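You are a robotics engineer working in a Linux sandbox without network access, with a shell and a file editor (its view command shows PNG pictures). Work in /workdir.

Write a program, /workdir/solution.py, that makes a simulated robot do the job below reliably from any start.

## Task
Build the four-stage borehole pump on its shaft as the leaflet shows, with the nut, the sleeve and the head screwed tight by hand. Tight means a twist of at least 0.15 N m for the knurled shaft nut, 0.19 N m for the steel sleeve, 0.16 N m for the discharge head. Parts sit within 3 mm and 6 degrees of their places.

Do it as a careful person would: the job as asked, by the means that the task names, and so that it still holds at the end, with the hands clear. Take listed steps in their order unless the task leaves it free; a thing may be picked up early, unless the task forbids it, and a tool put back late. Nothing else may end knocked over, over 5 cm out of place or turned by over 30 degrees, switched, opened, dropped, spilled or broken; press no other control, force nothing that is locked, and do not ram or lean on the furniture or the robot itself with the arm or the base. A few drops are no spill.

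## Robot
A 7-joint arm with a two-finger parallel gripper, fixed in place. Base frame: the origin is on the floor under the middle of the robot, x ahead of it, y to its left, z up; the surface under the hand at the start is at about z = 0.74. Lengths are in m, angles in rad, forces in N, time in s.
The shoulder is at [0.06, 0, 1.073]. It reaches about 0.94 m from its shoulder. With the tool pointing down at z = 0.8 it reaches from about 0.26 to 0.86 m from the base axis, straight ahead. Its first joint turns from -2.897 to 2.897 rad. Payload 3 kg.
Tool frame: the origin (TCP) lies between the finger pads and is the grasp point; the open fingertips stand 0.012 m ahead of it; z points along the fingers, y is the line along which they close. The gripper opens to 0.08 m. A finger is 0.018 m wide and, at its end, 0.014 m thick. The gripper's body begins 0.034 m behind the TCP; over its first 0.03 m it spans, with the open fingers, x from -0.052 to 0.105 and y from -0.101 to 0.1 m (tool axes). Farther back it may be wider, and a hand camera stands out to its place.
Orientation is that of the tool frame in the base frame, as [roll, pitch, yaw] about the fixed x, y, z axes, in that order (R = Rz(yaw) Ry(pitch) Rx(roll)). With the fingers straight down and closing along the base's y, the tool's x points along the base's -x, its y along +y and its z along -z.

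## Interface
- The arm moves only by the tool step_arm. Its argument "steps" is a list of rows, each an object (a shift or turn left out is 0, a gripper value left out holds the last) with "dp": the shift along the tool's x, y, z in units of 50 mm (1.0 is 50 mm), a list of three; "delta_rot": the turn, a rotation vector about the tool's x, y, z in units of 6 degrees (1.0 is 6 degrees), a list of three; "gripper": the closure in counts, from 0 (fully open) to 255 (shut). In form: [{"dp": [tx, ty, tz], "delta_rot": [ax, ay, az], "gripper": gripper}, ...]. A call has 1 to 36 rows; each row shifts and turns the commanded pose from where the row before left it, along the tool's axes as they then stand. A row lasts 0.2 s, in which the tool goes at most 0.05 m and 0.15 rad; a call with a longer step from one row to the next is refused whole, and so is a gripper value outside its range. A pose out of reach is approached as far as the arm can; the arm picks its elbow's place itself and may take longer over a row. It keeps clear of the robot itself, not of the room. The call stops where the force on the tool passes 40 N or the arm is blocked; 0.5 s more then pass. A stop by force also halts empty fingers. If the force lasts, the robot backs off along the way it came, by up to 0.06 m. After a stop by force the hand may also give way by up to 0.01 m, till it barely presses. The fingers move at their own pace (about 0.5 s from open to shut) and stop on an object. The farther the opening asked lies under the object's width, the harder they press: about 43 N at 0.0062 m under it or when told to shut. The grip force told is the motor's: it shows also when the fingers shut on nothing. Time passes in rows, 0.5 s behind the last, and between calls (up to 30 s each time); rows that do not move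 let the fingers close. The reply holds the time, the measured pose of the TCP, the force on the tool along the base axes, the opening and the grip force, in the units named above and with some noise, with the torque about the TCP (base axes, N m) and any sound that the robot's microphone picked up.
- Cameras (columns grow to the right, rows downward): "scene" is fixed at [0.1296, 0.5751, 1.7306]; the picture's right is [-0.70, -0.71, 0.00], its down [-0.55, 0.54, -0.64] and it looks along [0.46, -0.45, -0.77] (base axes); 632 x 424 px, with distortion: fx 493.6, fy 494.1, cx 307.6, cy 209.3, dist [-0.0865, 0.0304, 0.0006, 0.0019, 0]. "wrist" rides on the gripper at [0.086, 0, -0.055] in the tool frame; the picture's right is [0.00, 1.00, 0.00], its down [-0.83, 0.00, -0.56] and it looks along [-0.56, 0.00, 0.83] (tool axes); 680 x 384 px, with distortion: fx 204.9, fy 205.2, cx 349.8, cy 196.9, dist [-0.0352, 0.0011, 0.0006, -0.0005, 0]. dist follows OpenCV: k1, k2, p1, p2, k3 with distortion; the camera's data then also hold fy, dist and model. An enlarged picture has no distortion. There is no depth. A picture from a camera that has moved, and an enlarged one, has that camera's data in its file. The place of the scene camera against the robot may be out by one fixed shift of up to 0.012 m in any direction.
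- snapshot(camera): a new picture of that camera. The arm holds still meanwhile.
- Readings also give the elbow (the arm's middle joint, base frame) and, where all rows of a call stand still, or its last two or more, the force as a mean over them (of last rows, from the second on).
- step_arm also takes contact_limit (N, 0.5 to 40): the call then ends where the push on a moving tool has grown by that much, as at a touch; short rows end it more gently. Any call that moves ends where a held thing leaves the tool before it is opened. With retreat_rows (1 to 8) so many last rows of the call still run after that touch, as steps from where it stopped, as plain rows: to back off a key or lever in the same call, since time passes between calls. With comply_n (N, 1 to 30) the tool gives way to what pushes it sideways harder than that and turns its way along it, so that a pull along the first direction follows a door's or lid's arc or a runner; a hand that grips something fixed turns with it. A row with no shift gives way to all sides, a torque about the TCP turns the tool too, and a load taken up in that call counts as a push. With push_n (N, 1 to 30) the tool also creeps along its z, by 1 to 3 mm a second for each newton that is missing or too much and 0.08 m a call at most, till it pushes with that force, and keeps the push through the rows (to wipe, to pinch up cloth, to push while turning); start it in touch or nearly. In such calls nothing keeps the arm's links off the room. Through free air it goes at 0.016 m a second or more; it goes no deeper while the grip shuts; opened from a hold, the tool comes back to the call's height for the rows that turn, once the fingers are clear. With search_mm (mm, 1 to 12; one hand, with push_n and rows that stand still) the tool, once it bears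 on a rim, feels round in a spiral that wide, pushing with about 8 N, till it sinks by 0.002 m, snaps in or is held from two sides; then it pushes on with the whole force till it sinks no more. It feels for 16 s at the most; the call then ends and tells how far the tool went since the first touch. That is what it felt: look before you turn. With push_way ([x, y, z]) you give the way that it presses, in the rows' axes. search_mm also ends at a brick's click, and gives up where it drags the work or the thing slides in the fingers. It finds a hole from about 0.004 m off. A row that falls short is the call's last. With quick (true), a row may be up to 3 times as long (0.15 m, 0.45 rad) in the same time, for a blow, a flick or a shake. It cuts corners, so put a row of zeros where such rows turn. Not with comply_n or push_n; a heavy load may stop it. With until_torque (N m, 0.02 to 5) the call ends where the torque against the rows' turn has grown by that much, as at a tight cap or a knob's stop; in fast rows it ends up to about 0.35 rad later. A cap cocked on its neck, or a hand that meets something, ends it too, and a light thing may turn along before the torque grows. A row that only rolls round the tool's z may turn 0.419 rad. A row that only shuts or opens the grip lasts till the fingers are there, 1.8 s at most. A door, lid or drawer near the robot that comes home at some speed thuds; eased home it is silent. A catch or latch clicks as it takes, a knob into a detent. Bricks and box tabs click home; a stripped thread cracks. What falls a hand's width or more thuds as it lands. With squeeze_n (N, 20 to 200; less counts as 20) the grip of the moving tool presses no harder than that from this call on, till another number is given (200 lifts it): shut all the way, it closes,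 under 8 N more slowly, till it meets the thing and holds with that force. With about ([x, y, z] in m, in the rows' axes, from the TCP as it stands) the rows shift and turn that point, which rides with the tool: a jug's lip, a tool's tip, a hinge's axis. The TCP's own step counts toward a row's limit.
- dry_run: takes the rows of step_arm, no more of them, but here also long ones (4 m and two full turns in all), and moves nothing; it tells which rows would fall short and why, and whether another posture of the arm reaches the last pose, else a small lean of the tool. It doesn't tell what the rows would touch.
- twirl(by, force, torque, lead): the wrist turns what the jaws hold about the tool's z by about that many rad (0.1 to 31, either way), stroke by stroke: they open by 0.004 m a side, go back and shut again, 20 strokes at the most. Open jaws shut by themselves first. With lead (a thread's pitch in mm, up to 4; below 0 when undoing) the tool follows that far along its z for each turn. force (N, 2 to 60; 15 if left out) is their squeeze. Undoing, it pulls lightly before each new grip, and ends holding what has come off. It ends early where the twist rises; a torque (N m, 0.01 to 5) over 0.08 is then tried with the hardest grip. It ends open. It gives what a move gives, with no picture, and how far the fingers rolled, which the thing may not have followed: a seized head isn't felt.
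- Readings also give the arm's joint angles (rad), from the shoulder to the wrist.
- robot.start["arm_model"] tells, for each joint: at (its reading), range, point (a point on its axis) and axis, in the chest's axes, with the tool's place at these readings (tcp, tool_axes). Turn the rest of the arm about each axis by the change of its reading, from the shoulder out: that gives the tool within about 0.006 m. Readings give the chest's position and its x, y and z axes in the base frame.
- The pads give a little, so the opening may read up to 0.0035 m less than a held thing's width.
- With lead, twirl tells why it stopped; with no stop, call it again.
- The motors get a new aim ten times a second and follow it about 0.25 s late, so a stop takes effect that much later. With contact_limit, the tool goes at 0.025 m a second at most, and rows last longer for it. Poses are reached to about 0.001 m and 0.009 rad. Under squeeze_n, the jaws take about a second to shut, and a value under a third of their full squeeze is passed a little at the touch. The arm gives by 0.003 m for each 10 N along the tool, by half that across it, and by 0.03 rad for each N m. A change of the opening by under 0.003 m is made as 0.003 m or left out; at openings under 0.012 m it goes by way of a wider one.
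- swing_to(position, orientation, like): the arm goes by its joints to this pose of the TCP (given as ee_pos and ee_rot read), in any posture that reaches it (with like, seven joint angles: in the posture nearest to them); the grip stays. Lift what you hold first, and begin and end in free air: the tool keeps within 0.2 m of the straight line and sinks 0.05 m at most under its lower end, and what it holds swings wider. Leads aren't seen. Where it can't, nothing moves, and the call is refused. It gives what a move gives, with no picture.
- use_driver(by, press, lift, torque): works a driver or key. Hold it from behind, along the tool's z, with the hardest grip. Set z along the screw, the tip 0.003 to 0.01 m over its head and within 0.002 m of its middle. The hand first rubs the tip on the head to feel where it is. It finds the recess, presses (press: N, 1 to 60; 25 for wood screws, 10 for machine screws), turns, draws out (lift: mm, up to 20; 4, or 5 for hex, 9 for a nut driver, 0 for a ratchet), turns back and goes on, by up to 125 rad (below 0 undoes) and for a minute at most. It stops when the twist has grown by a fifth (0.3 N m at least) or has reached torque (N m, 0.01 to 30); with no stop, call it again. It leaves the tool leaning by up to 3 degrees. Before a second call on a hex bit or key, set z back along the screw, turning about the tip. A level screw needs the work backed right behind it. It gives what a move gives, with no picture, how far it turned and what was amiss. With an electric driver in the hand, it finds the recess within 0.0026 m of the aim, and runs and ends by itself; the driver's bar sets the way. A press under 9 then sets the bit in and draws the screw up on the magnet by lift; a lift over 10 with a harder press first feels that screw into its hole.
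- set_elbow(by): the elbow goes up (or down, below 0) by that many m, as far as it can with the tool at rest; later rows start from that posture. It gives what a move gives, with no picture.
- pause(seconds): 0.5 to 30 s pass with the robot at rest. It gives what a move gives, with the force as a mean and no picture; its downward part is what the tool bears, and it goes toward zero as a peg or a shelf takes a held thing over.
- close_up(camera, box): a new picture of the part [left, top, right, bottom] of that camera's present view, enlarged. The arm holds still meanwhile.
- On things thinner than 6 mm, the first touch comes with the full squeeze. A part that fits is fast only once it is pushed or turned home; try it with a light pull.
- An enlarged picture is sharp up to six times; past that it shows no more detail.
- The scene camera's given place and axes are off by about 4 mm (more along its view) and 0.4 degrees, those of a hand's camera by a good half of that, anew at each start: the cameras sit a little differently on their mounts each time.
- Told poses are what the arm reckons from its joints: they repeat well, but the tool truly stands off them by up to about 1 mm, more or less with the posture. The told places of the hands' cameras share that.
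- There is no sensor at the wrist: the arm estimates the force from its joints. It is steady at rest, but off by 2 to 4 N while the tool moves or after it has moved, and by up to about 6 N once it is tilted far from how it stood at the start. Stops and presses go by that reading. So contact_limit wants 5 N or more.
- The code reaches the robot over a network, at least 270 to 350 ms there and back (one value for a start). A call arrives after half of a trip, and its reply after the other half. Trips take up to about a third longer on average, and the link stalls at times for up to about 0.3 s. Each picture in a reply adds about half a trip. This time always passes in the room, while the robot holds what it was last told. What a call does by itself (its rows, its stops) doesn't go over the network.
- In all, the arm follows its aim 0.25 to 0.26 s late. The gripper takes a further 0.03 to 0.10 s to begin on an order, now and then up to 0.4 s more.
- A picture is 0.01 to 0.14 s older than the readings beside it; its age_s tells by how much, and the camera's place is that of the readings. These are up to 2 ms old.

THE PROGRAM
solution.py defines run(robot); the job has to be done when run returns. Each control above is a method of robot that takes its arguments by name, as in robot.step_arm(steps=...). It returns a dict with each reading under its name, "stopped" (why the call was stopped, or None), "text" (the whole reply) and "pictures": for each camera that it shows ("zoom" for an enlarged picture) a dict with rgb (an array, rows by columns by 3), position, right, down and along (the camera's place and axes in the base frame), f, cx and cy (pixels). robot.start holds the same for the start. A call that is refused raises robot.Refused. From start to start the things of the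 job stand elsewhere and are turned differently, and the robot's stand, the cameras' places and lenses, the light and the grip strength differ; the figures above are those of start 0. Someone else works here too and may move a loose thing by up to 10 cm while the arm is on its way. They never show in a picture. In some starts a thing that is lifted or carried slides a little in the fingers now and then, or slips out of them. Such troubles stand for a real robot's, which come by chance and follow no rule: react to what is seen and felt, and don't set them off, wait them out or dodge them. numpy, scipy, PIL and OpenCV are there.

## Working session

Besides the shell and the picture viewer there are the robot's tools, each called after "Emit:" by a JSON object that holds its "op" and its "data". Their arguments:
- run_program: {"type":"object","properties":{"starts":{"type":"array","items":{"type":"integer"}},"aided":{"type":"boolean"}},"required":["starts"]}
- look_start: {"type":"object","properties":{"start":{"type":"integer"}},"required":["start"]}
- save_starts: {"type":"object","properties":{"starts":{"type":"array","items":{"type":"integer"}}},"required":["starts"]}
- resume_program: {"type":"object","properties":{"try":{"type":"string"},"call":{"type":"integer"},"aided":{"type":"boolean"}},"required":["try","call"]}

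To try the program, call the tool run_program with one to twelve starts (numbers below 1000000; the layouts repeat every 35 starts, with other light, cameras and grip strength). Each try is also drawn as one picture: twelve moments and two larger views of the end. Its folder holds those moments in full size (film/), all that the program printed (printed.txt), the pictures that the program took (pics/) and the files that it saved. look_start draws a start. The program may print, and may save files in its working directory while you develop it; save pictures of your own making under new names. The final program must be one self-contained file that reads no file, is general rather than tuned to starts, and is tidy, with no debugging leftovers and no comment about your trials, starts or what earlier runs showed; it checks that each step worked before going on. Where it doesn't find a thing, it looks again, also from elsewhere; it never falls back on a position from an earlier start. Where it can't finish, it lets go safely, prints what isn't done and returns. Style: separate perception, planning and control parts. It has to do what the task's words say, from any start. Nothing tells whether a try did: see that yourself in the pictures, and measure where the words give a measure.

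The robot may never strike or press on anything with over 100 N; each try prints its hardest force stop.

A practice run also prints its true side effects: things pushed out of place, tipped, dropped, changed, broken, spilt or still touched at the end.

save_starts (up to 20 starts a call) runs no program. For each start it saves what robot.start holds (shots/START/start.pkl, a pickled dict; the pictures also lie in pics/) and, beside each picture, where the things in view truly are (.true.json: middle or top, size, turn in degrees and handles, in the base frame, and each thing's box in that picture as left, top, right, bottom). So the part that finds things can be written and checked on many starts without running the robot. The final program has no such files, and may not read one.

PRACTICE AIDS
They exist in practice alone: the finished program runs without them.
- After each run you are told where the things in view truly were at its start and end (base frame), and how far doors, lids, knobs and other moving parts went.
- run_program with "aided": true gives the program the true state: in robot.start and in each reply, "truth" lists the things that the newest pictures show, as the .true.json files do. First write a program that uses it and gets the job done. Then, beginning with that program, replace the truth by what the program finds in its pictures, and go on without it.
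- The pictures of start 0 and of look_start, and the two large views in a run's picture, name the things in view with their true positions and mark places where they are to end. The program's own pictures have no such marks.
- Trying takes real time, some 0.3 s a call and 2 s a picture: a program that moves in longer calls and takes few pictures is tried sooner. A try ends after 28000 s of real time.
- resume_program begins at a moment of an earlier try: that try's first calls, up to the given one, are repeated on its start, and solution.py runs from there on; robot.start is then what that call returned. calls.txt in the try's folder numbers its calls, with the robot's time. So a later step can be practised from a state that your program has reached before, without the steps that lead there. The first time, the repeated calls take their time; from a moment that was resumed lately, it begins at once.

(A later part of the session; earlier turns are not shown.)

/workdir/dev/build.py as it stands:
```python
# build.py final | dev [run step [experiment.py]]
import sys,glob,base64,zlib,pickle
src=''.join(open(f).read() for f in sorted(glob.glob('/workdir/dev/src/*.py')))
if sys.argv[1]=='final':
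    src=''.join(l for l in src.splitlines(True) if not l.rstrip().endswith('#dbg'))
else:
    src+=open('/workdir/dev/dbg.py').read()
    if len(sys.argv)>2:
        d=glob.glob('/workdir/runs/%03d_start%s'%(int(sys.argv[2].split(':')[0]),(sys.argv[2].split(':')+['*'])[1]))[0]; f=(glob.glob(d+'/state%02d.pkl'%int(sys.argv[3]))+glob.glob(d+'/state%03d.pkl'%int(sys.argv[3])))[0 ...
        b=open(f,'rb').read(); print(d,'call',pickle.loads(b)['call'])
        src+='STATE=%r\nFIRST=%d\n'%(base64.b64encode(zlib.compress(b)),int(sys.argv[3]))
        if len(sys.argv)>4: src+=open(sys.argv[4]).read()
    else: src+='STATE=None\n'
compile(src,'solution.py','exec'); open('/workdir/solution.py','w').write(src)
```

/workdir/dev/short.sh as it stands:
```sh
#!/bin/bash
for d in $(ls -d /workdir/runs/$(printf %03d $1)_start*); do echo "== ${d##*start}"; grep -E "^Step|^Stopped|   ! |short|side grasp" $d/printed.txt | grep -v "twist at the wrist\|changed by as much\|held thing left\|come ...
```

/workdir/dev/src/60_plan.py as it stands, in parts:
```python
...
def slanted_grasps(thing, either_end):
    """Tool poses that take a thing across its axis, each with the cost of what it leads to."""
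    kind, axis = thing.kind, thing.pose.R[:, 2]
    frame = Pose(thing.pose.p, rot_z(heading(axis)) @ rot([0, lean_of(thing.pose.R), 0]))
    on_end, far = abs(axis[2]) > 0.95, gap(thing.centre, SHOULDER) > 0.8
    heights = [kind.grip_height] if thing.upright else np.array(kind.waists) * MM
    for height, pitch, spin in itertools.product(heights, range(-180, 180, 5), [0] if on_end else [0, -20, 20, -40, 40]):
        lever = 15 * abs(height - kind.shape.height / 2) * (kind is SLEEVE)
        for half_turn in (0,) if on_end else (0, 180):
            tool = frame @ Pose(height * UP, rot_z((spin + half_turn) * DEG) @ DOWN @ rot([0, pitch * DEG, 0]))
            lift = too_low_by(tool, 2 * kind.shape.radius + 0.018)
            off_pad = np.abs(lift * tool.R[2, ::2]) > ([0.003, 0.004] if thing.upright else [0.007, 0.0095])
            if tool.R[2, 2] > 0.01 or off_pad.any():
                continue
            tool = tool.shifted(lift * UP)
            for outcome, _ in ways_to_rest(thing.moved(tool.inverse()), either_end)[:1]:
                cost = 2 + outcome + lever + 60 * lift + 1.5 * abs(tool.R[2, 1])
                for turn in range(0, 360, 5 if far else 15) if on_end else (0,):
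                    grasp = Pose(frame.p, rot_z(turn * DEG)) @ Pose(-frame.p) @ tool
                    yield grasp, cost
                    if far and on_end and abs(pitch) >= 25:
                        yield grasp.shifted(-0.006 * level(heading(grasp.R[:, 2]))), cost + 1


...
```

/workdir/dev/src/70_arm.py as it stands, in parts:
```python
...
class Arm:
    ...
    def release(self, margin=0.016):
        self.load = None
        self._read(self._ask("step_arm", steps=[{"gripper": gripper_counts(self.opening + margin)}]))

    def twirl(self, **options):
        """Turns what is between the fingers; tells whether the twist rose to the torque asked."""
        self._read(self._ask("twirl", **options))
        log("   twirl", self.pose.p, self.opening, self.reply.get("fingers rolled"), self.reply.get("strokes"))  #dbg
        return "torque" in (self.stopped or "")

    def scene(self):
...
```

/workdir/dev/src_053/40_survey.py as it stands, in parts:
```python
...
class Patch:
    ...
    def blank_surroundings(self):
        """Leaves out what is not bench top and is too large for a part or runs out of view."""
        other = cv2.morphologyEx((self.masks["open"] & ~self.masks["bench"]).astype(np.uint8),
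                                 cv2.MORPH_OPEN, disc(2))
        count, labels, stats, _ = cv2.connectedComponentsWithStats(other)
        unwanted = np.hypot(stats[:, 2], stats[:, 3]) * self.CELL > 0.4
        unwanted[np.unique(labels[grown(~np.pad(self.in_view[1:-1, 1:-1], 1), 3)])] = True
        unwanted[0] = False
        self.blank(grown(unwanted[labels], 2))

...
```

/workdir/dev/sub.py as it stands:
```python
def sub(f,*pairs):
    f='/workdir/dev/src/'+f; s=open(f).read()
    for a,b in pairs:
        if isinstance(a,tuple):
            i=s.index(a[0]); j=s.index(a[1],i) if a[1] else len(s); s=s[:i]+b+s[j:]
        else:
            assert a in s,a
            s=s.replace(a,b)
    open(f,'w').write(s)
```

```bash
cd /workdir; grep -E "RAKED|rake|   ! |Error|Trace" runs/056_start105/printed.txt | cut -c1-190 | head -50
```

```text
[53 107 p6]    ! stopped in row 4: the force on the tool changed by as much as was aske None [ 0.4905 -0.242   0.8445] [ 3.   1.5 -0.9] 0.056 
[66 126 p9]   rake [ 0.57  0.82  0.87  0.   -0.79  1.57] [ 0.57  0.72  0.87  0.   -0.79  1.57] 77
[71 138 p10]   rake [ 0.57  0.82  0.87  0.   -0.79  1.57] [ 0.57  0.72  0.87  0.   -0.79  1.57] 77
RAKED stage impeller [0.7894 0.4673 0.751 ] [0.7135 0.4282 0.751 ] 0.085 True
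[97 186 p16]   rake [ 0.43  0.74  0.87  0.   -0.79  1.57] [ 0.43  0.64  0.87  0.   -0.79  1.57] 30
[102 195 p17]   rake [ 0.43  0.73  0.87 -0.   -0.79  1.57] [ 0.43  0.63  0.87 -0.   -0.79  1.57] 30
RAKED check valve [0.7751 0.3272 0.752 ] [0.6969 0.2878 0.752 ] 0.088 True
[128 244 p23]   rake [-0.35  0.76  0.87  0.   -0.79  1.57] [-0.35  0.66  0.87  0.   -0.79  1.57] 60
[133 255 p24]   rake [-0.34  0.76  0.87 -0.   -0.79  1.56] [-0.34  0.66  0.87 -0.01 -0.79  1.56] 60
RAKED diffuser bowl [ 0.8157 -0.2749  0.751 ] [ 0.7253 -0.2513  0.751 ] 0.093 True
[159 302 p30]   rake [-0.1   0.64  0.89  0.41 -0.67  2.13] [-0.19  0.56  0.89  0.47 -0.63  2.22] 27
[164 311 p31]   rake [-0.1   0.64  0.89  0.41 -0.67  2.13] [-0.19  0.56  0.89  0.47 -0.63  2.22] 27
RAKED discharge head [ 0.7342 -0.0459  0.7592] [ 0.6965 -0.063   0.7592] 0.036 True
[200 388 p40]   rake [ 0.58  0.73  0.87  0.   -0.79  1.57] [ 0.58  0.63  0.87  0.   -0.79  1.57] 60
[205 401 p41]   rake [ 0.58  0.73  0.87 -0.   -0.79  1.57] [ 0.58  0.63  0.87 -0.   -0.79  1.57] 60
RAKED stage impeller [0.713  0.4281 0.751 ] [0.6503 0.3706 0.751 ] 0.084 True
```

```bash
cd /workdir; python3 dev/build.py dev; cp -r dev/src dev/src_057
```

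```text
(no output)
```

Emit:
{"op": "run_program", "data": {"starts": [144,145,146,147,148,149,150,151,152,153,154,155]}}

```text
start 144: the program ran to its end; ended at 1013 s after 412 calls; force stops 0; side effects: none; picture: runs/057_start144/film.png
truly, at the start (base frame, m): stage impeller middle [0.425, 0.587, 0.751], turned 34.0 degrees; diffuser bowl middle [0.368, 0.341, 0.751], turned -123.0 degrees; stage impeller middle [0.296, 0.503, 0.751], turned -104.0 degrees; diffuser bowl middle [0.451, 0.199, 0.751], turned 112.0 degrees; stage impeller middle [0.17, 0.587, 0.751], turned -47.0 degrees; diffuser bowl middle [0.574, 0.132, 0.751], turned 136.0 degrees; stage impeller middle [0.24, 0.684, 0.751], turned -169.0 degrees; diffuser bowl middle [0.627, 0.212, 0.751], turned 141.0 degrees; shaft bush middle [0.66, 0.386, 0.746], turned -57.0 degrees; valve seat middle [0.361, 0.639, 0.758], turned 174.0 degrees; check valve middle [0.547, 0.61, 0.752], turned 6.0 degrees; knurled shaft nut middle [0.466, 0.545, 0.746], turned 30.0 degrees; steel sleeve middle [0.808, 0.34, 0.768], turned -177.0 degrees; discharge head middle [0.623, 0.477, 0.759], turned 152.0 degrees
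truly, at the end (base frame, m): valve seat middle [0.498, 0.428, 0.899], turned 168.0 degrees; check valve middle [0.498, 0.428, 0.925], turned 0.0 degrees; steel sleeve middle [0.498, 0.428, 0.856], turned 161.0 degrees; discharge head middle [0.498, 0.428, 0.939], turned -147.0 degrees; leaflet middle [0.705, 0.725, 0.873], turned -42.0 degrees
on pump [-0.2  -0.29  4.94] 0.18506500186408995 0.96
[407 930 p85]    feel [-0.049   0.2022  0.4582] [ 0.7 -1.1 -1.8]
[408 931 p85]    settle [-0.249   0.0022 -0.4418] [ 0.0131 -0.0193  0.0434]
[409 1008 p85]    ! the twist at the wrist rose to the torque asked for None [0.4989 0.4281 0.956 ] [ 1.3 -0.2 -2.4] 0.0645 
[409 1008 p85]    twirl [0.4989 0.4281 0.956 ] 0.0645 18.518 8
[411 1010 p86]   on pump [-0.1292  0.0827  0.148 ] 0.27852855849751135 0.96
The pump is built.
END [412, 1012.4, 86]

start 145: the program ran to its end; ended at 1666 s after 645 calls; force stops 0; side effects: none; picture: runs/057_start145/film.png
truly, at the start (base frame, m): stage impeller middle [0.698, 0.527, 0.751], turned -135.0 degrees; diffuser bowl middle [0.567, 0.216, 0.751], turned 52.0 degrees; stage impeller middle [0.369, 0.209, 0.751], turned -171.0 degrees; diffuser bowl middle [0.648, 0.161, 0.751], turned 91.0 degrees; stage impeller middle [0.487, 0.258, 0.751], turned -87.0 degrees; diffuser bowl middle [0.768, 0.25, 0.751], turned -156.0 degrees; stage impeller middle [0.328, 0.419, 0.751], turned 180.0 degrees; diffuser bowl middle [0.539, 0.456, 0.751], turned 51.0 degrees; shaft bush middle [0.503, 0.383, 0.746], turned 156.0 degrees; valve seat middle [0.47, 0.496, 0.758], turned 159.0 degrees; check valve middle [0.811, 0.183, 0.752], turned 106.0 degrees; knurled shaft nut middle [0.626, 0.445, 0.746], turned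 114.0 degrees; steel sleeve middle [0.801, 0.023, 0.768], turned 6.0 degrees; discharge head middle [0.696, 0.385, 0.759], turned -143.0 degrees
truly, at the end (base frame, m): valve seat middle [0.604, 0.322, 0.899], turned 145.0 degrees; check valve middle [0.604, 0.321, 0.925], turned 122.0 degrees; steel sleeve middle [0.605, 0.322, 0.856], turned -10.0 degrees; discharge head middle [0.605, 0.322, 0.939], turned -115.0 degrees; leaflet middle [0.9, 0.532, 0.873], turned -43.0 degrees
[ 0.0581 -0.1111  0.1069] 0.436801222903835 0.96
[640 1640 p123]    feel [ 0.0611  0.348  -0.3069] [0.4 0.8 0.7]
[641 1641 p123]    settle [ 0.0611  0.248  -0.0069] [ 0.3935 -0.0197 -0.3057]
[642 1662 p123]    ! the twist at the wrist rose to the torque asked for None [0.6053 0.3207 0.9548] [ 0.8 -0.4 -2.3] 0.0648 
[642 1662 p123]    twirl [0.6053 0.3207 0.9548] 0.0648 0.017 2
[644 1664 p124]   on pump [-0.2595  0.2661  0.2107] 0.35640003007617593 0.96
The pump is built.
END [645, 1665.8, 124]

start 146: the program ran to its end; ended at 1187 s after 496 calls; force stops 0; side effects: none; picture: runs/057_start146/film.png
truly, at the start (base frame, m): stage impeller middle [0.647, -0.387, 0.751], turned 170.0 degrees; diffuser bowl middle [0.104, -0.786, 0.751], turned 121.0 degrees; stage impeller middle [0.569, -0.237, 0.751], turned 97.0 degrees; diffuser bowl middle [0.102, -0.375, 0.751], turned 8.0 degrees; stage impeller middle [0.16, -0.459, 0.751], turned 60.0 degrees; diffuser bowl middle [0.233, -0.393, 0.751], turned -132.0 degrees; stage impeller middle [0.491, -0.289, 0.751], turned 87.0 degrees; diffuser bowl middle [0.35, -0.686, 0.751], turned -132.0 degrees; shaft bush middle [0.381, -0.352, 0.746], turned 55.0 degrees; valve seat middle [0.234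, -0.281, 0.758], turned -36.0 degrees; check valve middle [0.267, -0.619, 0.752], turned -120.0 degrees; knurled shaft nut middle [0.519, -0.486, 0.746], turned 159.0 degrees; steel sleeve middle [0.175, -0.683, 0.768], turned -180.0 degrees; discharge head middle [0.424, -0.629, 0.759], turned 118.0 degrees
truly, at the end (base frame, m): valve seat middle [0.358, -0.498, 0.899], turned -37.0 degrees; check valve middle [0.357, -0.499, 0.925], turned -109.0 degrees; steel sleeve middle [0.357, -0.499, 0.856], turned -63.0 degrees; discharge head middle [0.357, -0.499, 0.939], turned 165.0 degrees; leaflet middle [0.576, -0.719, 0.873], turned -134.0 degrees
.16 -0.31  4.8 ] 0.3350730940764474 0.95
[491 1106 p103]    feel [ 0.5324 -0.1665  0.9034] [-0.7  0.9  0.1]
[492 1107 p103]    settle [-0.4676 -0.1665 -0.3966] [ 0.0033  0.1195 -0.0278]
[493 1183 p103]    ! the twist at the wrist rose to the torque asked for None [ 0.3569 -0.499   0.9571] [ 0.6  1.7 -0.1] 0.0644 
[493 1183 p103]    twirl [ 0.3569 -0.499   0.9571] 0.0644 18.658 8
[495 1185 p104]   on pump [-0.479  -0.3846  0.2648] 0.317165418519746 0.96
The pump is built.
END [496, 1187.2, 104]

start 147: the program ran to its end; ended at 1548 s after 596 calls; force stops 0; side effects: none; picture: runs/057_start147/film.png
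truly, at the start (base frame, m): stage impeller middle [0.663, 0.242, 0.751], turned 95.0 degrees; diffuser bowl middle [0.478, -0.102, 0.751], turned -74.0 degrees; stage impeller middle [0.469, -0.024, 0.751], turned -43.0 degrees; diffuser bowl middle [0.664, -0.239, 0.751], turned 124.0 degrees; stage impeller middle [0.658, 0.063, 0.751], turned 115.0 degrees; diffuser bowl middle [0.542, -0.223, 0.751], turned 16.0 degrees; stage impeller middle [0.405, -0.162, 0.751], turned -170.0 degrees; diffuser bowl middle [0.529, -0.31, 0.751], turned 138.0 degrees; shaft bush middle [0.511, 0.212, 0.746], turned -150.0 degrees; valve seat middle [0.585, 0.142, 0.758], turned -164.0 degrees; check valve middle [0.714, 0.129, 0.752], turned 123.0 degrees; knurled shaft nut middle [0.726, -0.062, 0.746], turned 47.0 degrees; steel sleeve middle [0.794, -0.429, 0.768], turned -51.0 degrees; discharge head middle [0.776, -0.15, 0.759], turned -102.0 degrees
truly, at the end (base frame, m): valve seat middle [0.605, -0.1, 0.899], turned 178.0 degrees; check valve middle [0.605, -0.1, 0.925], turned 103.0 degrees; steel sleeve middle [0.605, -0.1, 0.856], turned -54.0 degrees; discharge head middle [0.605, -0.1, 0.939], turned -101.0 degrees; leaflet middle [0.965, -0.108, 0.873], turned -101.0 degrees
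 -0.1431  0.5307] 0.3637525146958158 0.98
[591 1519 p119]    feel [ 0.2554 -0.2366  0.1693] [-1.6 -0.4  0.8]
[592 1520 p119]    settle [ 0.3554 -0.2366  0.2693] [-0.0175  0.0896 -0.0775]
[593 1544 p119]    ! the twist at the wrist rose to the torque asked for None [ 0.6055 -0.0987  0.9552] [-1.1  0.  -0.3] 0.0652 
[593 1544 p119]    twirl [ 0.6055 -0.0987  0.9552] 0.0652 1.03 3
[595 1546 p120]   on pump [-0.1017  0.0248  0.3499] 0.2958908445131015 0.97
The pump is built.
END [596, 1548.3, 120]

start 148: the program ran to its end; ended at 1061 s after 418 calls; force stops 0; side effects: none; picture: runs/057_start148/film.png
truly, at the start (base frame, m): stage impeller middle [0.483, 0.087, 0.751], turned 92.0 degrees; diffuser bowl middle [0.665, -0.349, 0.751], turned -153.0 degrees; stage impeller middle [0.616, 0.29, 0.751], turned 13.0 degrees; diffuser bowl middle [0.467, -0.226, 0.751], turned 46.0 degrees; stage impeller middle [0.44, 0.218, 0.751], turned 160.0 degrees; diffuser bowl middle [0.591, -0.252, 0.751], turned 169.0 degrees; stage impeller middle [0.52, 0.161, 0.751], turned 16.0 degrees; diffuser bowl middle [0.728, -0.192, 0.751], turned 169.0 degrees; shaft bush middle [0.798, 0.092, 0.746], turned -179.0 degrees; valve seat middle [0.375, 0.092, 0.758], turned -55.0 degrees; check valve middle [0.539, 0.078, 0.752], turned -4.0 degrees; knurled shaft nut middle [0.65, 0.106, 0.746], turned -86.0 degrees; steel sleeve middle [0.6, -0.141, 0.768], turned -175.0 degrees; discharge head middle [0.768, -0.082, 0.759], turned -79.0 degrees
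truly, at the end (base frame, m): valve seat middle [0.605, 0.0, 0.899], turned -65.0 degrees; check valve middle [0.606, 0.0, 0.925], turned 6.0 degrees; steel sleeve middle [0.605, 0.0, 0.856], turned -75.0 degrees; discharge head middle [0.605, 0.0, 0.939], turned -70.0 degrees; leaflet middle [0.958, -0.071, 0.873], turned -92.0 degrees
[-0.1799 -0.1915  0.3413] 0.4514017181022991 0.96
[410 1027 p85]    feel [ 0.573   0.3493 -0.6413] [-0.1  0.1  0.5]
[414 1031 p85]    settle [-0.327  -0.3507 -0.0413] [-0.0998 -0.3811 -0.4072]
[415 1056 p85]    ! the twist at the wrist rose to the torque asked for None [ 0.6052 -0.0003  0.9547] [-1.3 -1.1 -0.8] 0.0652 
[415 1056 p85]    twirl [ 0.6052 -0.0003  0.9547] 0.0652 1.204 3
[417 1058 p86]   on pump [0.1585 0.1419 0.0903] 0.2808075131238444 0.97
The pump is built.
END [418, 1060.4, 86]

start 149: the program ran to its end; ended at 1626 s after 650 calls; force stops 0; side effects: none; picture: runs/057_start149/film.png
truly, at the start (base frame, m): stage impeller middle [0.528, 0.165, 0.751], turned -7.0 degrees; diffuser bowl middle [0.629, 0.221, 0.751], turned 1.0 degrees; stage impeller middle [0.374, 0.417, 0.751], turned -4.0 degrees; diffuser bowl middle [0.865, 0.18, 0.751], turned 11.0 degrees; stage impeller middle [0.57, 0.098, 0.751], turned -125.0 degrees; diffuser bowl middle [0.777, 0.277, 0.751], turned -148.0 degrees; stage impeller middle [0.459, 0.328, 0.751], turned -46.0 degrees; diffuser bowl middle [0.926, 0.067, 0.751], turned 126.0 degrees; shaft bush middle [0.729, 0.457, 0.746], turned 84.0 degrees; valve seat middle [0.499, 0.433, 0.758], turned 77.0 degrees; check valve middle [0.623, 0.533, 0.752], turned 68.0 degrees; knurled shaft nut middle [0.639, 0.463, 0.746], turned -141.0 degrees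; steel sleeve middle [0.702, 0.053, 0.768], turned -6.0 degrees; discharge head middle [0.744, 0.359, 0.759], turned -38.0 degrees
truly, at the end (base frame, m): valve seat middle [0.605, 0.322, 0.899], turned 71.0 degrees; check valve middle [0.606, 0.322, 0.925], turned 54.0 degrees; steel sleeve middle [0.605, 0.322, 0.856], turned 10.0 degrees; discharge head middle [0.605, 0.322, 0.939], turned -25.0 degrees; leaflet middle [0.783, 0.596, 0.873], turned -44.0 degrees
 0.1019 -0.1991  0.4744] 0.39267882637324447 0.96
[645 1596 p127]    feel [-0.2269  0.3277 -0.6744] [-2.3 -0.7 -1.2]
[646 1597 p127]    settle [0.3731 0.2277 0.7256] [ 0.0976  0.069  -0.2036]
[647 1622 p127]    ! the twist at the wrist rose to the torque asked for None [0.6044 0.3225 0.9553] [-0.6 -0.8 -1.4] 0.0642 
[647 1622 p127]    twirl [0.6044 0.3225 0.9553] 0.0642 1.676 3
[649 1624 p128]   on pump [ 0.0445  0.2137 -0.2311] 0.2967937590030555 0.96
The pump is built.
END [650, 1626.3, 128]

start 150: the program ran to its end; ended at 1113 s after 459 calls; force stops 1, the hardest at 40 N; side effects: none; picture: runs/057_start150/film.png
truly, at the start (base frame, m): stage impeller middle [0.218, 0.708, 0.751], turned -46.0 degrees; diffuser bowl middle [0.513, 0.633, 0.751], turned 47.0 degrees; stage impeller middle [0.329, 0.507, 0.751], turned 83.0 degrees; diffuser bowl middle [0.6, 0.335, 0.751], turned -175.0 degrees; stage impeller middle [0.256, 0.424, 0.751], turned -121.0 degrees; diffuser bowl middle [0.652, 0.398, 0.751], turned 44.0 degrees; stage impeller middle [0.369, 0.652, 0.751], turned 155.0 degrees; diffuser bowl middle [0.343, 0.256, 0.751], turned -15.0 degrees; shaft bush middle [0.452, 0.679, 0.746], turned -40.0 degrees; valve seat middle [0.138,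 0.632, 0.758], turned 138.0 degrees; check valve middle [0.429, 0.567, 0.752], turned -112.0 degrees; knurled shaft nut middle [0.511, 0.538, 0.746], turned -52.0 degrees; steel sleeve middle [0.798, 0.374, 0.768], turned 171.0 degrees; discharge head middle [0.612, 0.532, 0.759], turned 132.0 degrees
truly, at the end (base frame, m): valve seat middle [0.463, 0.463, 0.899], turned 123.0 degrees; check valve middle [0.463, 0.464, 0.925], turned -87.0 degrees; steel sleeve middle [0.463, 0.463, 0.856], turned -20.0 degrees; discharge head middle [0.463, 0.463, 0.939], turned 125.0 degrees; leaflet middle [0.592, 0.805, 0.873], turned -49.0 degrees
 pump [ 0.1179 -0.1267  0.7039] 0.4274346180135857 0.97
[453 1083 p93]    feel [ 0.4517 -0.5084 -0.5039] [ 1.7 -1.7 -0.5]
[455 1085 p93]    settle [ 0.5517  0.0916 -0.8039] [ 0.4136  0.0346 -0.0035]
[456 1109 p93]    ! the twist at the wrist rose to the torque asked for None [0.4632 0.4635 0.9539] [-1.8  0.8 -0.2] 0.0653 
[456 1109 p93]    twirl [0.4632 0.4635 0.9539] 0.0653 1.484 3
[458 1111 p94]   on pump [0.0834 0.2362 0.3245] 0.4545033705633314 0.96
The pump is built.
END [459, 1113.0, 94]

start 151: the program ran to its end; ended at 1700 s after 686 calls; force stops 0; side effects: none; picture: runs/057_start151/film.png
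truly, at the start (base frame, m): stage impeller middle [0.289, 0.616, 0.751], turned -32.0 degrees; diffuser bowl middle [0.614, 0.302, 0.751], turned -56.0 degrees; stage impeller middle [0.447, 0.633, 0.751], turned -44.0 degrees; diffuser bowl middle [0.51, 0.247, 0.751], turned -124.0 degrees; stage impeller middle [0.81, 0.472, 0.751], turned 79.0 degrees; diffuser bowl middle [0.853, 0.387, 0.751], turned -7.0 degrees; stage impeller middle [0.493, 0.34, 0.751], turned 84.0 degrees; diffuser bowl middle [0.773, 0.317, 0.751], turned 50.0 degrees; shaft bush middle [0.345, 0.338, 0.746], turned -62.0 degrees; valve seat middle [0.365, 0.545, 0.758], turned -49.0 degrees; check valve middle [0.415, 0.735, 0.752], turned -157.0 degrees; knurled shaft nut middle [0.613, 0.558, 0.746], turned -3.0 degrees; steel sleeve middle [0.71, 0.176, 0.768], turned -30.0 degrees; discharge head middle [0.64, 0.416, 0.759], turned 137.0 degrees
truly, at the end (base frame, m): valve seat middle [0.534, 0.464, 0.899], turned -56.0 degrees; check valve middle [0.533, 0.464, 0.925], turned -178.0 degrees; steel sleeve middle [0.534, 0.463, 0.856], turned -176.0 degrees; discharge head middle [0.534, 0.463, 0.939], turned 146.0 degrees; leaflet middle [0.677, 0.735, 0.873], turned -34.0 degrees
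p [ 0.2258 -0.0111  1.0317] 0.3880858561459112 0.97
[679 1668 p139]    feel [-0.6698 -0.8188 -0.8317] [-0.6  1.   1.9]
[682 1672 p139]    settle [ 0.4302 -0.1188 -0.6317] [ 0.0585  0.3508 -0.1082]
[683 1696 p139]    ! the twist at the wrist rose to the torque asked for None [0.534  0.463  0.9553] [0.  1.3 1.5] 0.0637 
[683 1696 p139]    twirl [0.534  0.463  0.9553] 0.0637 2.094 3
[685 1698 p140]   on pump [0.1168 0.1115 0.3773] 0.42387016406375994 0.95
The pump is built.
END [686, 1699.9, 140]

start 152: the program ran to its end; ended at 1570 s after 608 calls; force stops 0; side effects: none; picture: runs/057_start152/film.png
truly, at the start (base frame, m): stage impeller middle [0.52, 0.201, 0.751], turned -172.0 degrees; diffuser bowl middle [0.44, 0.275, 0.751], turned -44.0 degrees; stage impeller middle [0.41, 0.398, 0.751], turned 122.0 degrees; diffuser bowl middle [0.602, 0.166, 0.751], turned 64.0 degrees; stage impeller middle [0.761, 0.403, 0.751], turned 14.0 degrees; diffuser bowl middle [0.586, 0.494, 0.751], turned -5.0 degrees; stage impeller middle [0.39, 0.589, 0.751], turned -127.0 degrees; diffuser bowl middle [0.741, 0.239, 0.751], turned 180.0 degrees; shaft bush middle [0.739, 0.477, 0.746], turned -142.0 degrees; valve seat middle [0.463, 0.533, 0.758], turned 138.0 degrees; check valve middle [0.42, 0.66, 0.752], turned 75.0 degrees; knurled shaft nut middle [0.686, 0.439, 0.746], turned 57.0 degrees; steel sleeve middle [0.712, 0.099, 0.768], turned -31.0 degrees; discharge head middle [0.7, 0.337, 0.759], turned -19.0 degrees
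truly, at the end (base frame, m): valve seat middle [0.569, 0.357, 0.899], turned 125.0 degrees; check valve middle [0.569, 0.357, 0.925], turned 52.0 degrees; steel sleeve middle [0.569, 0.357, 0.856], turned -153.0 degrees; discharge head middle [0.569, 0.357, 0.939], turned -25.0 degrees; leaflet middle [0.789, 0.63, 0.873], turned -41.0 degrees
.2568 -0.112   0.5669] 0.3564517459456347 0.91
[603 1542 p121]    feel [-0.123  -0.1275  0.4331] [-0.1  0.1  0.2]
[604 1543 p121]    settle [-0.123  -0.0275  0.7331] [-0.0829 -0.0825 -0.0801]
[605 1566 p121]    ! the twist at the wrist rose to the torque asked for None [0.5693 0.3575 0.955 ] [-0.7  1.   0.7] 0.0653 
[605 1566 p121]    twirl [0.5693 0.3575 0.955 ] 0.0653 1.92 3
[607 1568 p122]   on pump [-0.1913  0.1423  0.1081] 0.29166329926753876 0.96
The pump is built.
END [608, 1570.3, 122]

start 153: the program ran to its end; ended at 1506 s after 615 calls; force stops 3, the hardest at 42 N; side effects: none; picture: runs/057_start153/film.png
truly, at the start (base frame, m): stage impeller middle [0.516, -0.24, 0.751], turned 18.0 degrees; diffuser bowl middle [0.726, -0.229, 0.751], turned 5.0 degrees; stage impeller middle [0.689, -0.14, 0.751], turned 97.0 degrees; diffuser bowl middle [0.59, -0.316, 0.751], turned 91.0 degrees; stage impeller middle [0.481, -0.12, 0.751], turned 171.0 degrees; diffuser bowl middle [0.407, -0.23, 0.751], turned -113.0 degrees; stage impeller middle [0.646, -0.237, 0.751], turned -12.0 degrees; diffuser bowl middle [0.562, -0.441, 0.751], turned -76.0 degrees; shaft bush middle [0.584, 0.036, 0.746], turned 56.0 degrees; valve seat middle [0.654, 0.165, 0.758], turned -120.0 degrees; check valve middle [0.653, 0.011, 0.752], turned 47.0 degrees; knurled shaft nut middle [0.776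, -0.09, 0.746], turned 90.0 degrees; steel sleeve middle [0.605, -0.554, 0.768], turned -10.0 degrees; discharge head middle [0.717, -0.395, 0.759], turned 39.0 degrees
truly, at the end (base frame, m): valve seat middle [0.605, -0.15, 0.899], turned -152.0 degrees; check valve middle [0.605, -0.15, 0.925], turned 26.0 degrees; steel sleeve middle [0.605, -0.15, 0.856], turned -40.0 degrees; discharge head middle [0.605, -0.15, 0.939], turned 40.0 degrees; leaflet middle [0.928, -0.02, 0.873], turned -85.0 degrees
p [ 0.1  -0.21  4.18] 0.1275210321545944 0.96
[610 1424 p120]    feel [ 0.023 -0.269  0.616] [ 1.5 -0.5  0.5]
[611 1425 p120]    settle [ 0.223 -0.169 -0.284] [ 0.2805 -0.0672 -0.1241]
[612 1502 p120]    ! the twist at the wrist rose to the torque asked for None [ 0.6058 -0.1508  0.9527] [ 0.2 -1.  -0.7] 0.0644 
[612 1502 p120]    twirl [ 0.6058 -0.1508  0.9527] 0.0644 18.954 8
[614 1504 p121]   on pump [-0.2242 -0.4853 -0.2044] 0.5699793748547594 0.94
The pump is built.
END [615, 1506.1, 121]

start 154: the program ran to its end; ended at 1191 s after 488 calls; force stops 0; side effects: none; picture: runs/057_start154/film.png
truly, at the start (base frame, m): stage impeller middle [0.45, 0.629, 0.751], turned 91.0 degrees; diffuser bowl middle [0.857, 0.27, 0.751], turned -20.0 degrees; stage impeller middle [0.584, 0.592, 0.751], turned 177.0 degrees; diffuser bowl middle [0.892, 0.166, 0.751], turned -64.0 degrees; stage impeller middle [0.427, 0.504, 0.751], turned -154.0 degrees; diffuser bowl middle [0.791, 0.111, 0.751], turned 173.0 degrees; stage impeller middle [0.388, 0.37, 0.751], turned 175.0 degrees; diffuser bowl middle [0.455, 0.221, 0.751], turned -74.0 degrees; shaft bush middle [0.739, 0.336, 0.746], turned -109.0 degrees; valve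 seat middle [0.377, 0.571, 0.758], turned -84.0 degrees; check valve middle [0.614, 0.537, 0.752], turned 41.0 degrees; knurled shaft nut middle [0.537, 0.487, 0.746], turned 178.0 degrees; steel sleeve middle [0.663, 0.168, 0.768], turned -172.0 degrees; discharge head middle [0.744, 0.453, 0.759], turned -125.0 degrees
truly, at the end (base frame, m): valve seat middle [0.57, 0.357, 0.899], turned -99.0 degrees; check valve middle [0.569, 0.357, 0.925], turned 35.0 degrees; steel sleeve middle [0.569, 0.357, 0.856], turned 148.0 degrees; discharge head middle [0.569, 0.357, 0.939], turned -135.0 degrees; leaflet middle [0.817, 0.631, 0.873], turned -35.0 degrees
p [ 0.371  -0.0909  0.2948] 0.45453942541877795 0.94
[483 1163 p96]    feel [ 0.1221 -0.282   0.4052] [-0.9  0.4 -2.3]
[484 1164 p96]    settle [ 0.1221 -0.282  -0.4948] [ 0.2036  0.1393 -0.1871]
[485 1187 p96]    ! the twist at the wrist rose to the torque asked for None [0.5696 0.356  0.9542] [ 0.   0.7 -2.3] 0.0653 
[485 1187 p96]    twirl [0.5696 0.356  0.9542] 0.0653 0.593 3
[487 1189 p97]   on pump [ 0.0508  0.2842 -0.251 ] 0.3454447428204287 0.98
The pump is built.
END [488, 1191.2, 97]

start 155: the program ran to its end; ended at 1038 s after 425 calls; force stops 1, the hardest at 40 N; side effects: none; picture: runs/057_start155/film.png
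truly, at the start (base frame, m): stage impeller middle [0.717, 0.226, 0.751], turned 88.0 degrees; diffuser bowl middle [0.551, 0.088, 0.751], turned 150.0 degrees; stage impeller middle [0.774, 0.1, 0.751], turned 81.0 degrees; diffuser bowl middle [0.67, -0.183, 0.751], turned 128.0 degrees; stage impeller middle [0.798, -0.129, 0.751], turned -133.0 degrees; diffuser bowl middle [0.615, -0.298, 0.751], turned -178.0 degrees; stage impeller middle [0.665, 0.075, 0.751], turned 14.0 degrees; diffuser bowl middle [0.454, -0.426, 0.751], turned 16.0 degrees; shaft bush middle [0.825, 0.045, 0.746], turned -109.0 degrees; valve seat middle [0.446, 0.157, 0.758], turned 151.0 degrees; check valve middle [0.532, -0.18, 0.752], turned -34.0 degrees; knurled shaft nut middle [0.674, -0.011, 0.746], turned 123.0 degrees; steel sleeve middle [0.423, -0.106, 0.768], turned 179.0 degrees; discharge head middle [0.754, -0.227, 0.759], turned -95.0 degrees
truly, at the end (base frame, m): valve seat middle [0.605, -0.1, 0.899], turned 120.0 degrees; check valve middle [0.605, -0.101, 0.925], turned -24.0 degrees; steel sleeve middle [0.605, -0.1, 0.856], turned 108.0 degrees; discharge head middle [0.605, -0.1, 0.939], turned -90.0 degrees; leaflet middle [0.967, -0.155, 0.873], turned -88.0 degrees
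-0.2061 -0.0763 -0.0614] 0.496490151231025 0.97
[420 1008 p86]    feel [-0.2335  0.182   0.0614] [-1.3  1.   1.5]
[421 1009 p86]    settle [-0.1335  0.282   0.2614] [ 0.0168 -0.0897 -0.2796]
[422 1033 p86]    ! the twist at the wrist rose to the torque asked for None [ 0.6049 -0.1008  0.9547] [-1.1 -0.4  0.8] 0.0653 
[422 1033 p86]    twirl [ 0.6049 -0.1008  0.9547] 0.0653 1.03 3
[424 1035 p87]   on pump [-0.1736  0.1719 -0.4524] 0.3116258239804703 0.97
The pump is built.
END [425, 1037.5, 87]
```

```bash
cd /workdir; dev/short.sh 57
```

```text
== 144
== 145
Step 1: the fingers missed the stage impeller.
Step 13: no thread is found; the steel sleeve has to be turned over.
== 146
Step 13: the steel sleeve slipped in the fingers.
== 147
Step 9: the shaft bush is no longer where it was.
Step 13: no thread is found; the steel sleeve has to be turned over.
== 148
== 149
Step 13: no thread is found; the steel sleeve has to be turned over.
== 150
[439 1002 p91]    ! stopped in row 3: the force on the tool passed its limit at 40 N (the  None [0.4631 0.4636 0.9618] [-0.2 -0.1 -1.4] 0.0422 
== 151
Step 10: the shaft nut slipped in the fingers.
Step 13: no thread is found; the steel sleeve has to be turned over.
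Step 13: the discharge head slipped in the fingers.
== 152
Step 13: no thread is found; the steel sleeve has to be turned over.
== 153
Step 13: no thread is found; the steel sleeve has to be turned over.
[500 1157 p100]    ! stopped in row 4: the force on the tool passed its limit at 40 N (the  None [ 0.503  -0.3181  0.7663] [ 1.1 -1.6 -1.9] 0.0563 
[560 1321 p109]    ! the force on the tool passed its limit at 40 N (the readings are from  None [ 0.6055 -0.1505  0.9206] [ 0.9  0.3 -0.7] 0.0563 
[561 1322 p109]    ! stopped in row 3: the force on the tool passed its limit at 42 N (the  None [ 0.6052 -0.1494  0.9287] [ 4.2 -0.8  1.7] 0.0563 
[561 1322 p109]    short [-0.2675  0.5653  0.9287  0.0006 -0.0015 -1.2001] [-0.2687  0.5666  0.977   0.      0.     -1.1974] [0.648, 0.401, -0.944, 2.
Step 13: the arm did not get where it was sent.
[562 1324 p109]    short [-0.2691  0.5649  0.9962 -0.0048 -0.0014 -1.1985] [-0.2687  0.5666  1.103   0.      0.     -1.2   ] [0.745, 0.262, -1.054, 2.
Step 13: the arm did not get where it was sent.
Step 14: the discharge head is no longer where it was.
== 154
== 155
[365 781 p77]    ! stopped in row 1: the force on the tool passed its limit at 40 N (the  None [ 0.4193 -0.2197  0.876 ] [-1.7 -0.4  1. ] 0.0562 
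```

```bash
cd /workdir; awk -F'[][ ]' '($2>=548 && $2<=580) || /^Step 13: the arm/' runs/057_start153/printed.txt | grep -v "^ee_\|^force\|^time\|STEP" | cut -c1-190; echo; awk -F'[][ ]' '($2>=430 && $2<=443)' runs/057_start150/printed.txt | cut -c1-190; cat runs/05[1347]_*/printed.txt runs/045_*/printed.txt | grep -B1 "  twirl" | grep "  ! " | sed 's/.*! //; s/None.*//; s/[0-9.]\+ N m/X/' | sort | uniq -c
```

```text
[549 1242 p108]   on pump [0.0354 0.2938 0.6752] 0.3789883746812499 0.96
[551 1246 p108]    feel [0.223  0.031  0.7944] [ 0.1 -0.9  1.3]
[552 1247 p108]    settle [ 0.223   0.131  -0.5056] [ 0.1165  0.1559 -0.0043]
[553 1310 p108]    twirl [ 0.6054 -0.1499  0.9191] 0.0714 17.279 7
[556 1314 p109]   on pump [-0.3554  0.0963 -0.5116] 0.23087367629952635 0.95
[558 1318 p109]    feel [ 0.623  -0.269   0.4116] [0.9 0.4 1.7]
[559 1320 p109]    settle [0.223  0.231  0.1116] [ 0.0397 -0.3756 -0.1185]
[560 1321 p109]    ! the force on the tool passed its limit at 40 N (the readings are from  None [ 0.6055 -0.1505  0.9206] [ 0.9  0.3 -0.7] 0.0563 
[560 1321 p109]    twirl [ 0.6055 -0.1505  0.9206] 0.0563 0.0 0
[561 1322 p109]    ! stopped in row 3: the force on the tool passed its limit at 42 N (the  None [ 0.6052 -0.1494  0.9287] [ 4.2 -0.8  1.7] 0.0563 
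[561 1322 p109]    short [-0.2675  0.5653  0.9287  0.0006 -0.0015 -1.2001] [-0.2687  0.5666  0.977   0.      0.     -1.1974] [0.648, 0.401, -0.944, 2.135, 0.452, 0.813, 0.89]
Step 13: the arm did not get where it was sent.
[562 1324 p109]    ! stopped in row 4: the held thing left the tool; the commanded pose is  None [ 0.6046 -0.1502  0.9962] [-0.6 -1.5 -0.7] 0.0 
[562 1324 p109]    short [-0.2691  0.5649  0.9962 -0.0048 -0.0014 -1.1985] [-0.2687  0.5666  1.103   0.      0.     -1.2   ] [0.745, 0.262, -1.054, 2.096, 0.279, 0.93, 1.005]
Step 13: the arm did not get where it was sent.
[564 1325 p110]   on pump [-0.0312  0.1938 -0.2134] 0.2707052213260964 0.9
[566 1328 p111]   on pump [0.2045 0.5507 0.4775] 0.3683660829544036 0.94
[568 1332 p111]    feel [-0.077  -0.169   0.0134] [ 0.2 -0.9  0.7]
[570 1334 p111]    settle [ 0.223  -0.169   0.2134] [-0.1046 -0.1025  0.0292]
[571 1358 p111]    ! the twist at the wrist rose to the torque asked for None [ 0.6056 -0.1502  0.9208] [-0.2 -1.7 -0.4] 0.0714 
[571 1358 p111]    twirl [ 0.6056 -0.1502  0.9208] 0.0714 1.693 3
[573 1360 p112]   on pump [ 0.2316  0.3363 -0.7516] 0.12582447189807383 0.94
[576 1364 p113]   look discharge head [0.4785 0.0397 0.7592] [-0.4132 -0.4958] 0 [0.98, 0.98, 0.55]
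[577 1364 p113]   grasp [ 0.09  0.42  0.78 -0.    0.    1.58] True 0.061 0.0
[580 1372 p114]   hover [-6.3  -5.46] 0.05

[432 994 p91]    settle [0.0033 0.036  0.7526] [-0.1187 -0.0518  0.0645]
[433 995 p91]    feel [ 0.1033  0.036  -1.0474] [-1.2  0.6 -3.6]
[438 1000 p91]    settle [-0.4967  0.636   0.1526] [-0.1843  0.0423  0.0074]
[439 1002 p91]    ! stopped in row 3: the force on the tool passed its limit at 40 N (the  None [0.4631 0.4636 0.9618] [-0.2 -0.1 -1.4] 0.0422 
[439 1002 p91]    feel [ 0.2  -0.76  7.05] [-0.2 -0.1 -1.4]
[439 1002 p91]   foot at 185.35
[442 1004 p92]   on pump [ 0.1  -0.12  4.61] 0.297838652655273 0.94
      2 it has come off its thread and is still held 
      5 it turns too hard, or the strokes slip, at about X 
      3 the force on the tool passed its limit at 40 N (the readings are from  
    204 the twist at the wrist rose to the torque asked for 
```

```bash
cd /workdir; cat > /tmp/e.py <<'P'
exec(open('dev/sub.py').read())
sub('70_arm.py',('''        return "torque" in (self.stopped or "")
''','''        is_tight = "torque" in (self.stopped or "")
        if options["by"] > 0 and self.squeeze > 8:
            self.release()
        return is_tight
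'''))
P
python3 /tmp/e.py; python3 dev/build.py final; cat > /tmp/u.py <<'P'
import ast,re,collections
src=open('/workdir/solution.py').read(); t=ast.parse(src)
defs=[]
for n in ast.walk(t):
    if isinstance(n,(ast.FunctionDef,ast.ClassDef)): defs.append(n.name)
    if isinstance(n,ast.Name) and isinstance(n.ctx,ast.Store) and n.id.isupper(): defs.append(n.id)
    if isinstance(n,ast.Attribute) and isinstance(n.ctx,ast.Store): defs.append(n.attr)
    if isinstance(n,ast.AnnAssign): defs.append(n.target.id)
w=collections.Counter(re.findall(r'\w+',src))
print('single use:',[d for d in set(defs) if w[d]<2])
for f in ast.walk(t):
    if isinstance(f,ast.FunctionDef):
        st={n.id for n in ast.walk(f) if isinstance(n,ast.Name) and isinstance(n.ctx,ast.Store)}|{a.arg for a in f.args.args}
        ld={n.id for n in ast.walk(f) if isinstance(n,ast.Name) and isinstance(n.ctx,ast.Load)}
        u=st-ld-{'_','self'}
        if u: print(f.name,u)
print(len(src.splitlines()),'lines; longest',max(map(len,src.splitlines())), [i+1 for i,l in enumerate(src.splitlines()) if len(l)>120])
print(re.findall(r'.*(?:log\(|dbg|checkpoint|open\().*',src))
P
python3 /tmp/u.py; grep -n "finger_force" runs/057_start153/calls.txt | head -2; grep -h "  twirl" runs/057_start15[0-3]/printed.txt | awk '{print $(NF-2)}' | sort | uniq -c | sort -rn | head -30 | tr '\n' ';'
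```

```text
single use: ['run', '__matmul__']
blank {'mask'}
blank_surroundings {'count'}
edge_distance {'count'}
2122 lines; longest 121 [1210]
['            smooth = cv2.GaussianBlur(np.log(self.rgb.astype(np.float32) + 20), (0, 0), blur)', '    log = cv2.GaussianBlur(np.log(rgb.astype(np.float32) + 8), (0, 0), 0.7)']
      6 0.0713;      5 0.0711;      4 0.0714;      4 0.0329;      3 0.0703;      2 0.0653;      2 0.0644;      2 0.0343;      2 0.034;      1 0.0643;      1 0.064;      1 0.0637;      1 0.0563;      1 0.0339;      1 0.0334;      1 0.0333;      1 0.0331;      1 0.0327;
```

```bash
cd /workdir; sed -n 1210p solution.py; cat > /tmp/e.py <<'P'
exec(open('dev/sub.py').read())
sub('40_survey.py',('count, labels, stats, _ = cv2','_, labels, stats, _ = cv2'))
sub('60_plan.py',('''    for height, pitch, spin in itertools.product(heights, range(-180, 180, 5), [0] if on_end else [0, -20, 20, -40, 40]):
''','''    spins = [0] if on_end else [0, -20, 20, -40, 40]
    for height, pitch, spin in itertools.product(heights, range(-180, 180, 5), spins):
'''))
P
python3 /tmp/e.py; python3 dev/build.py final; cp solution.py dev/final_58.py; python3 dev/build.py dev
```

```text
    for height, pitch, spin in itertools.product(heights, range(-180, 180, 5), [0] if on_end else [0, -20, 20, -40, 40]):
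```

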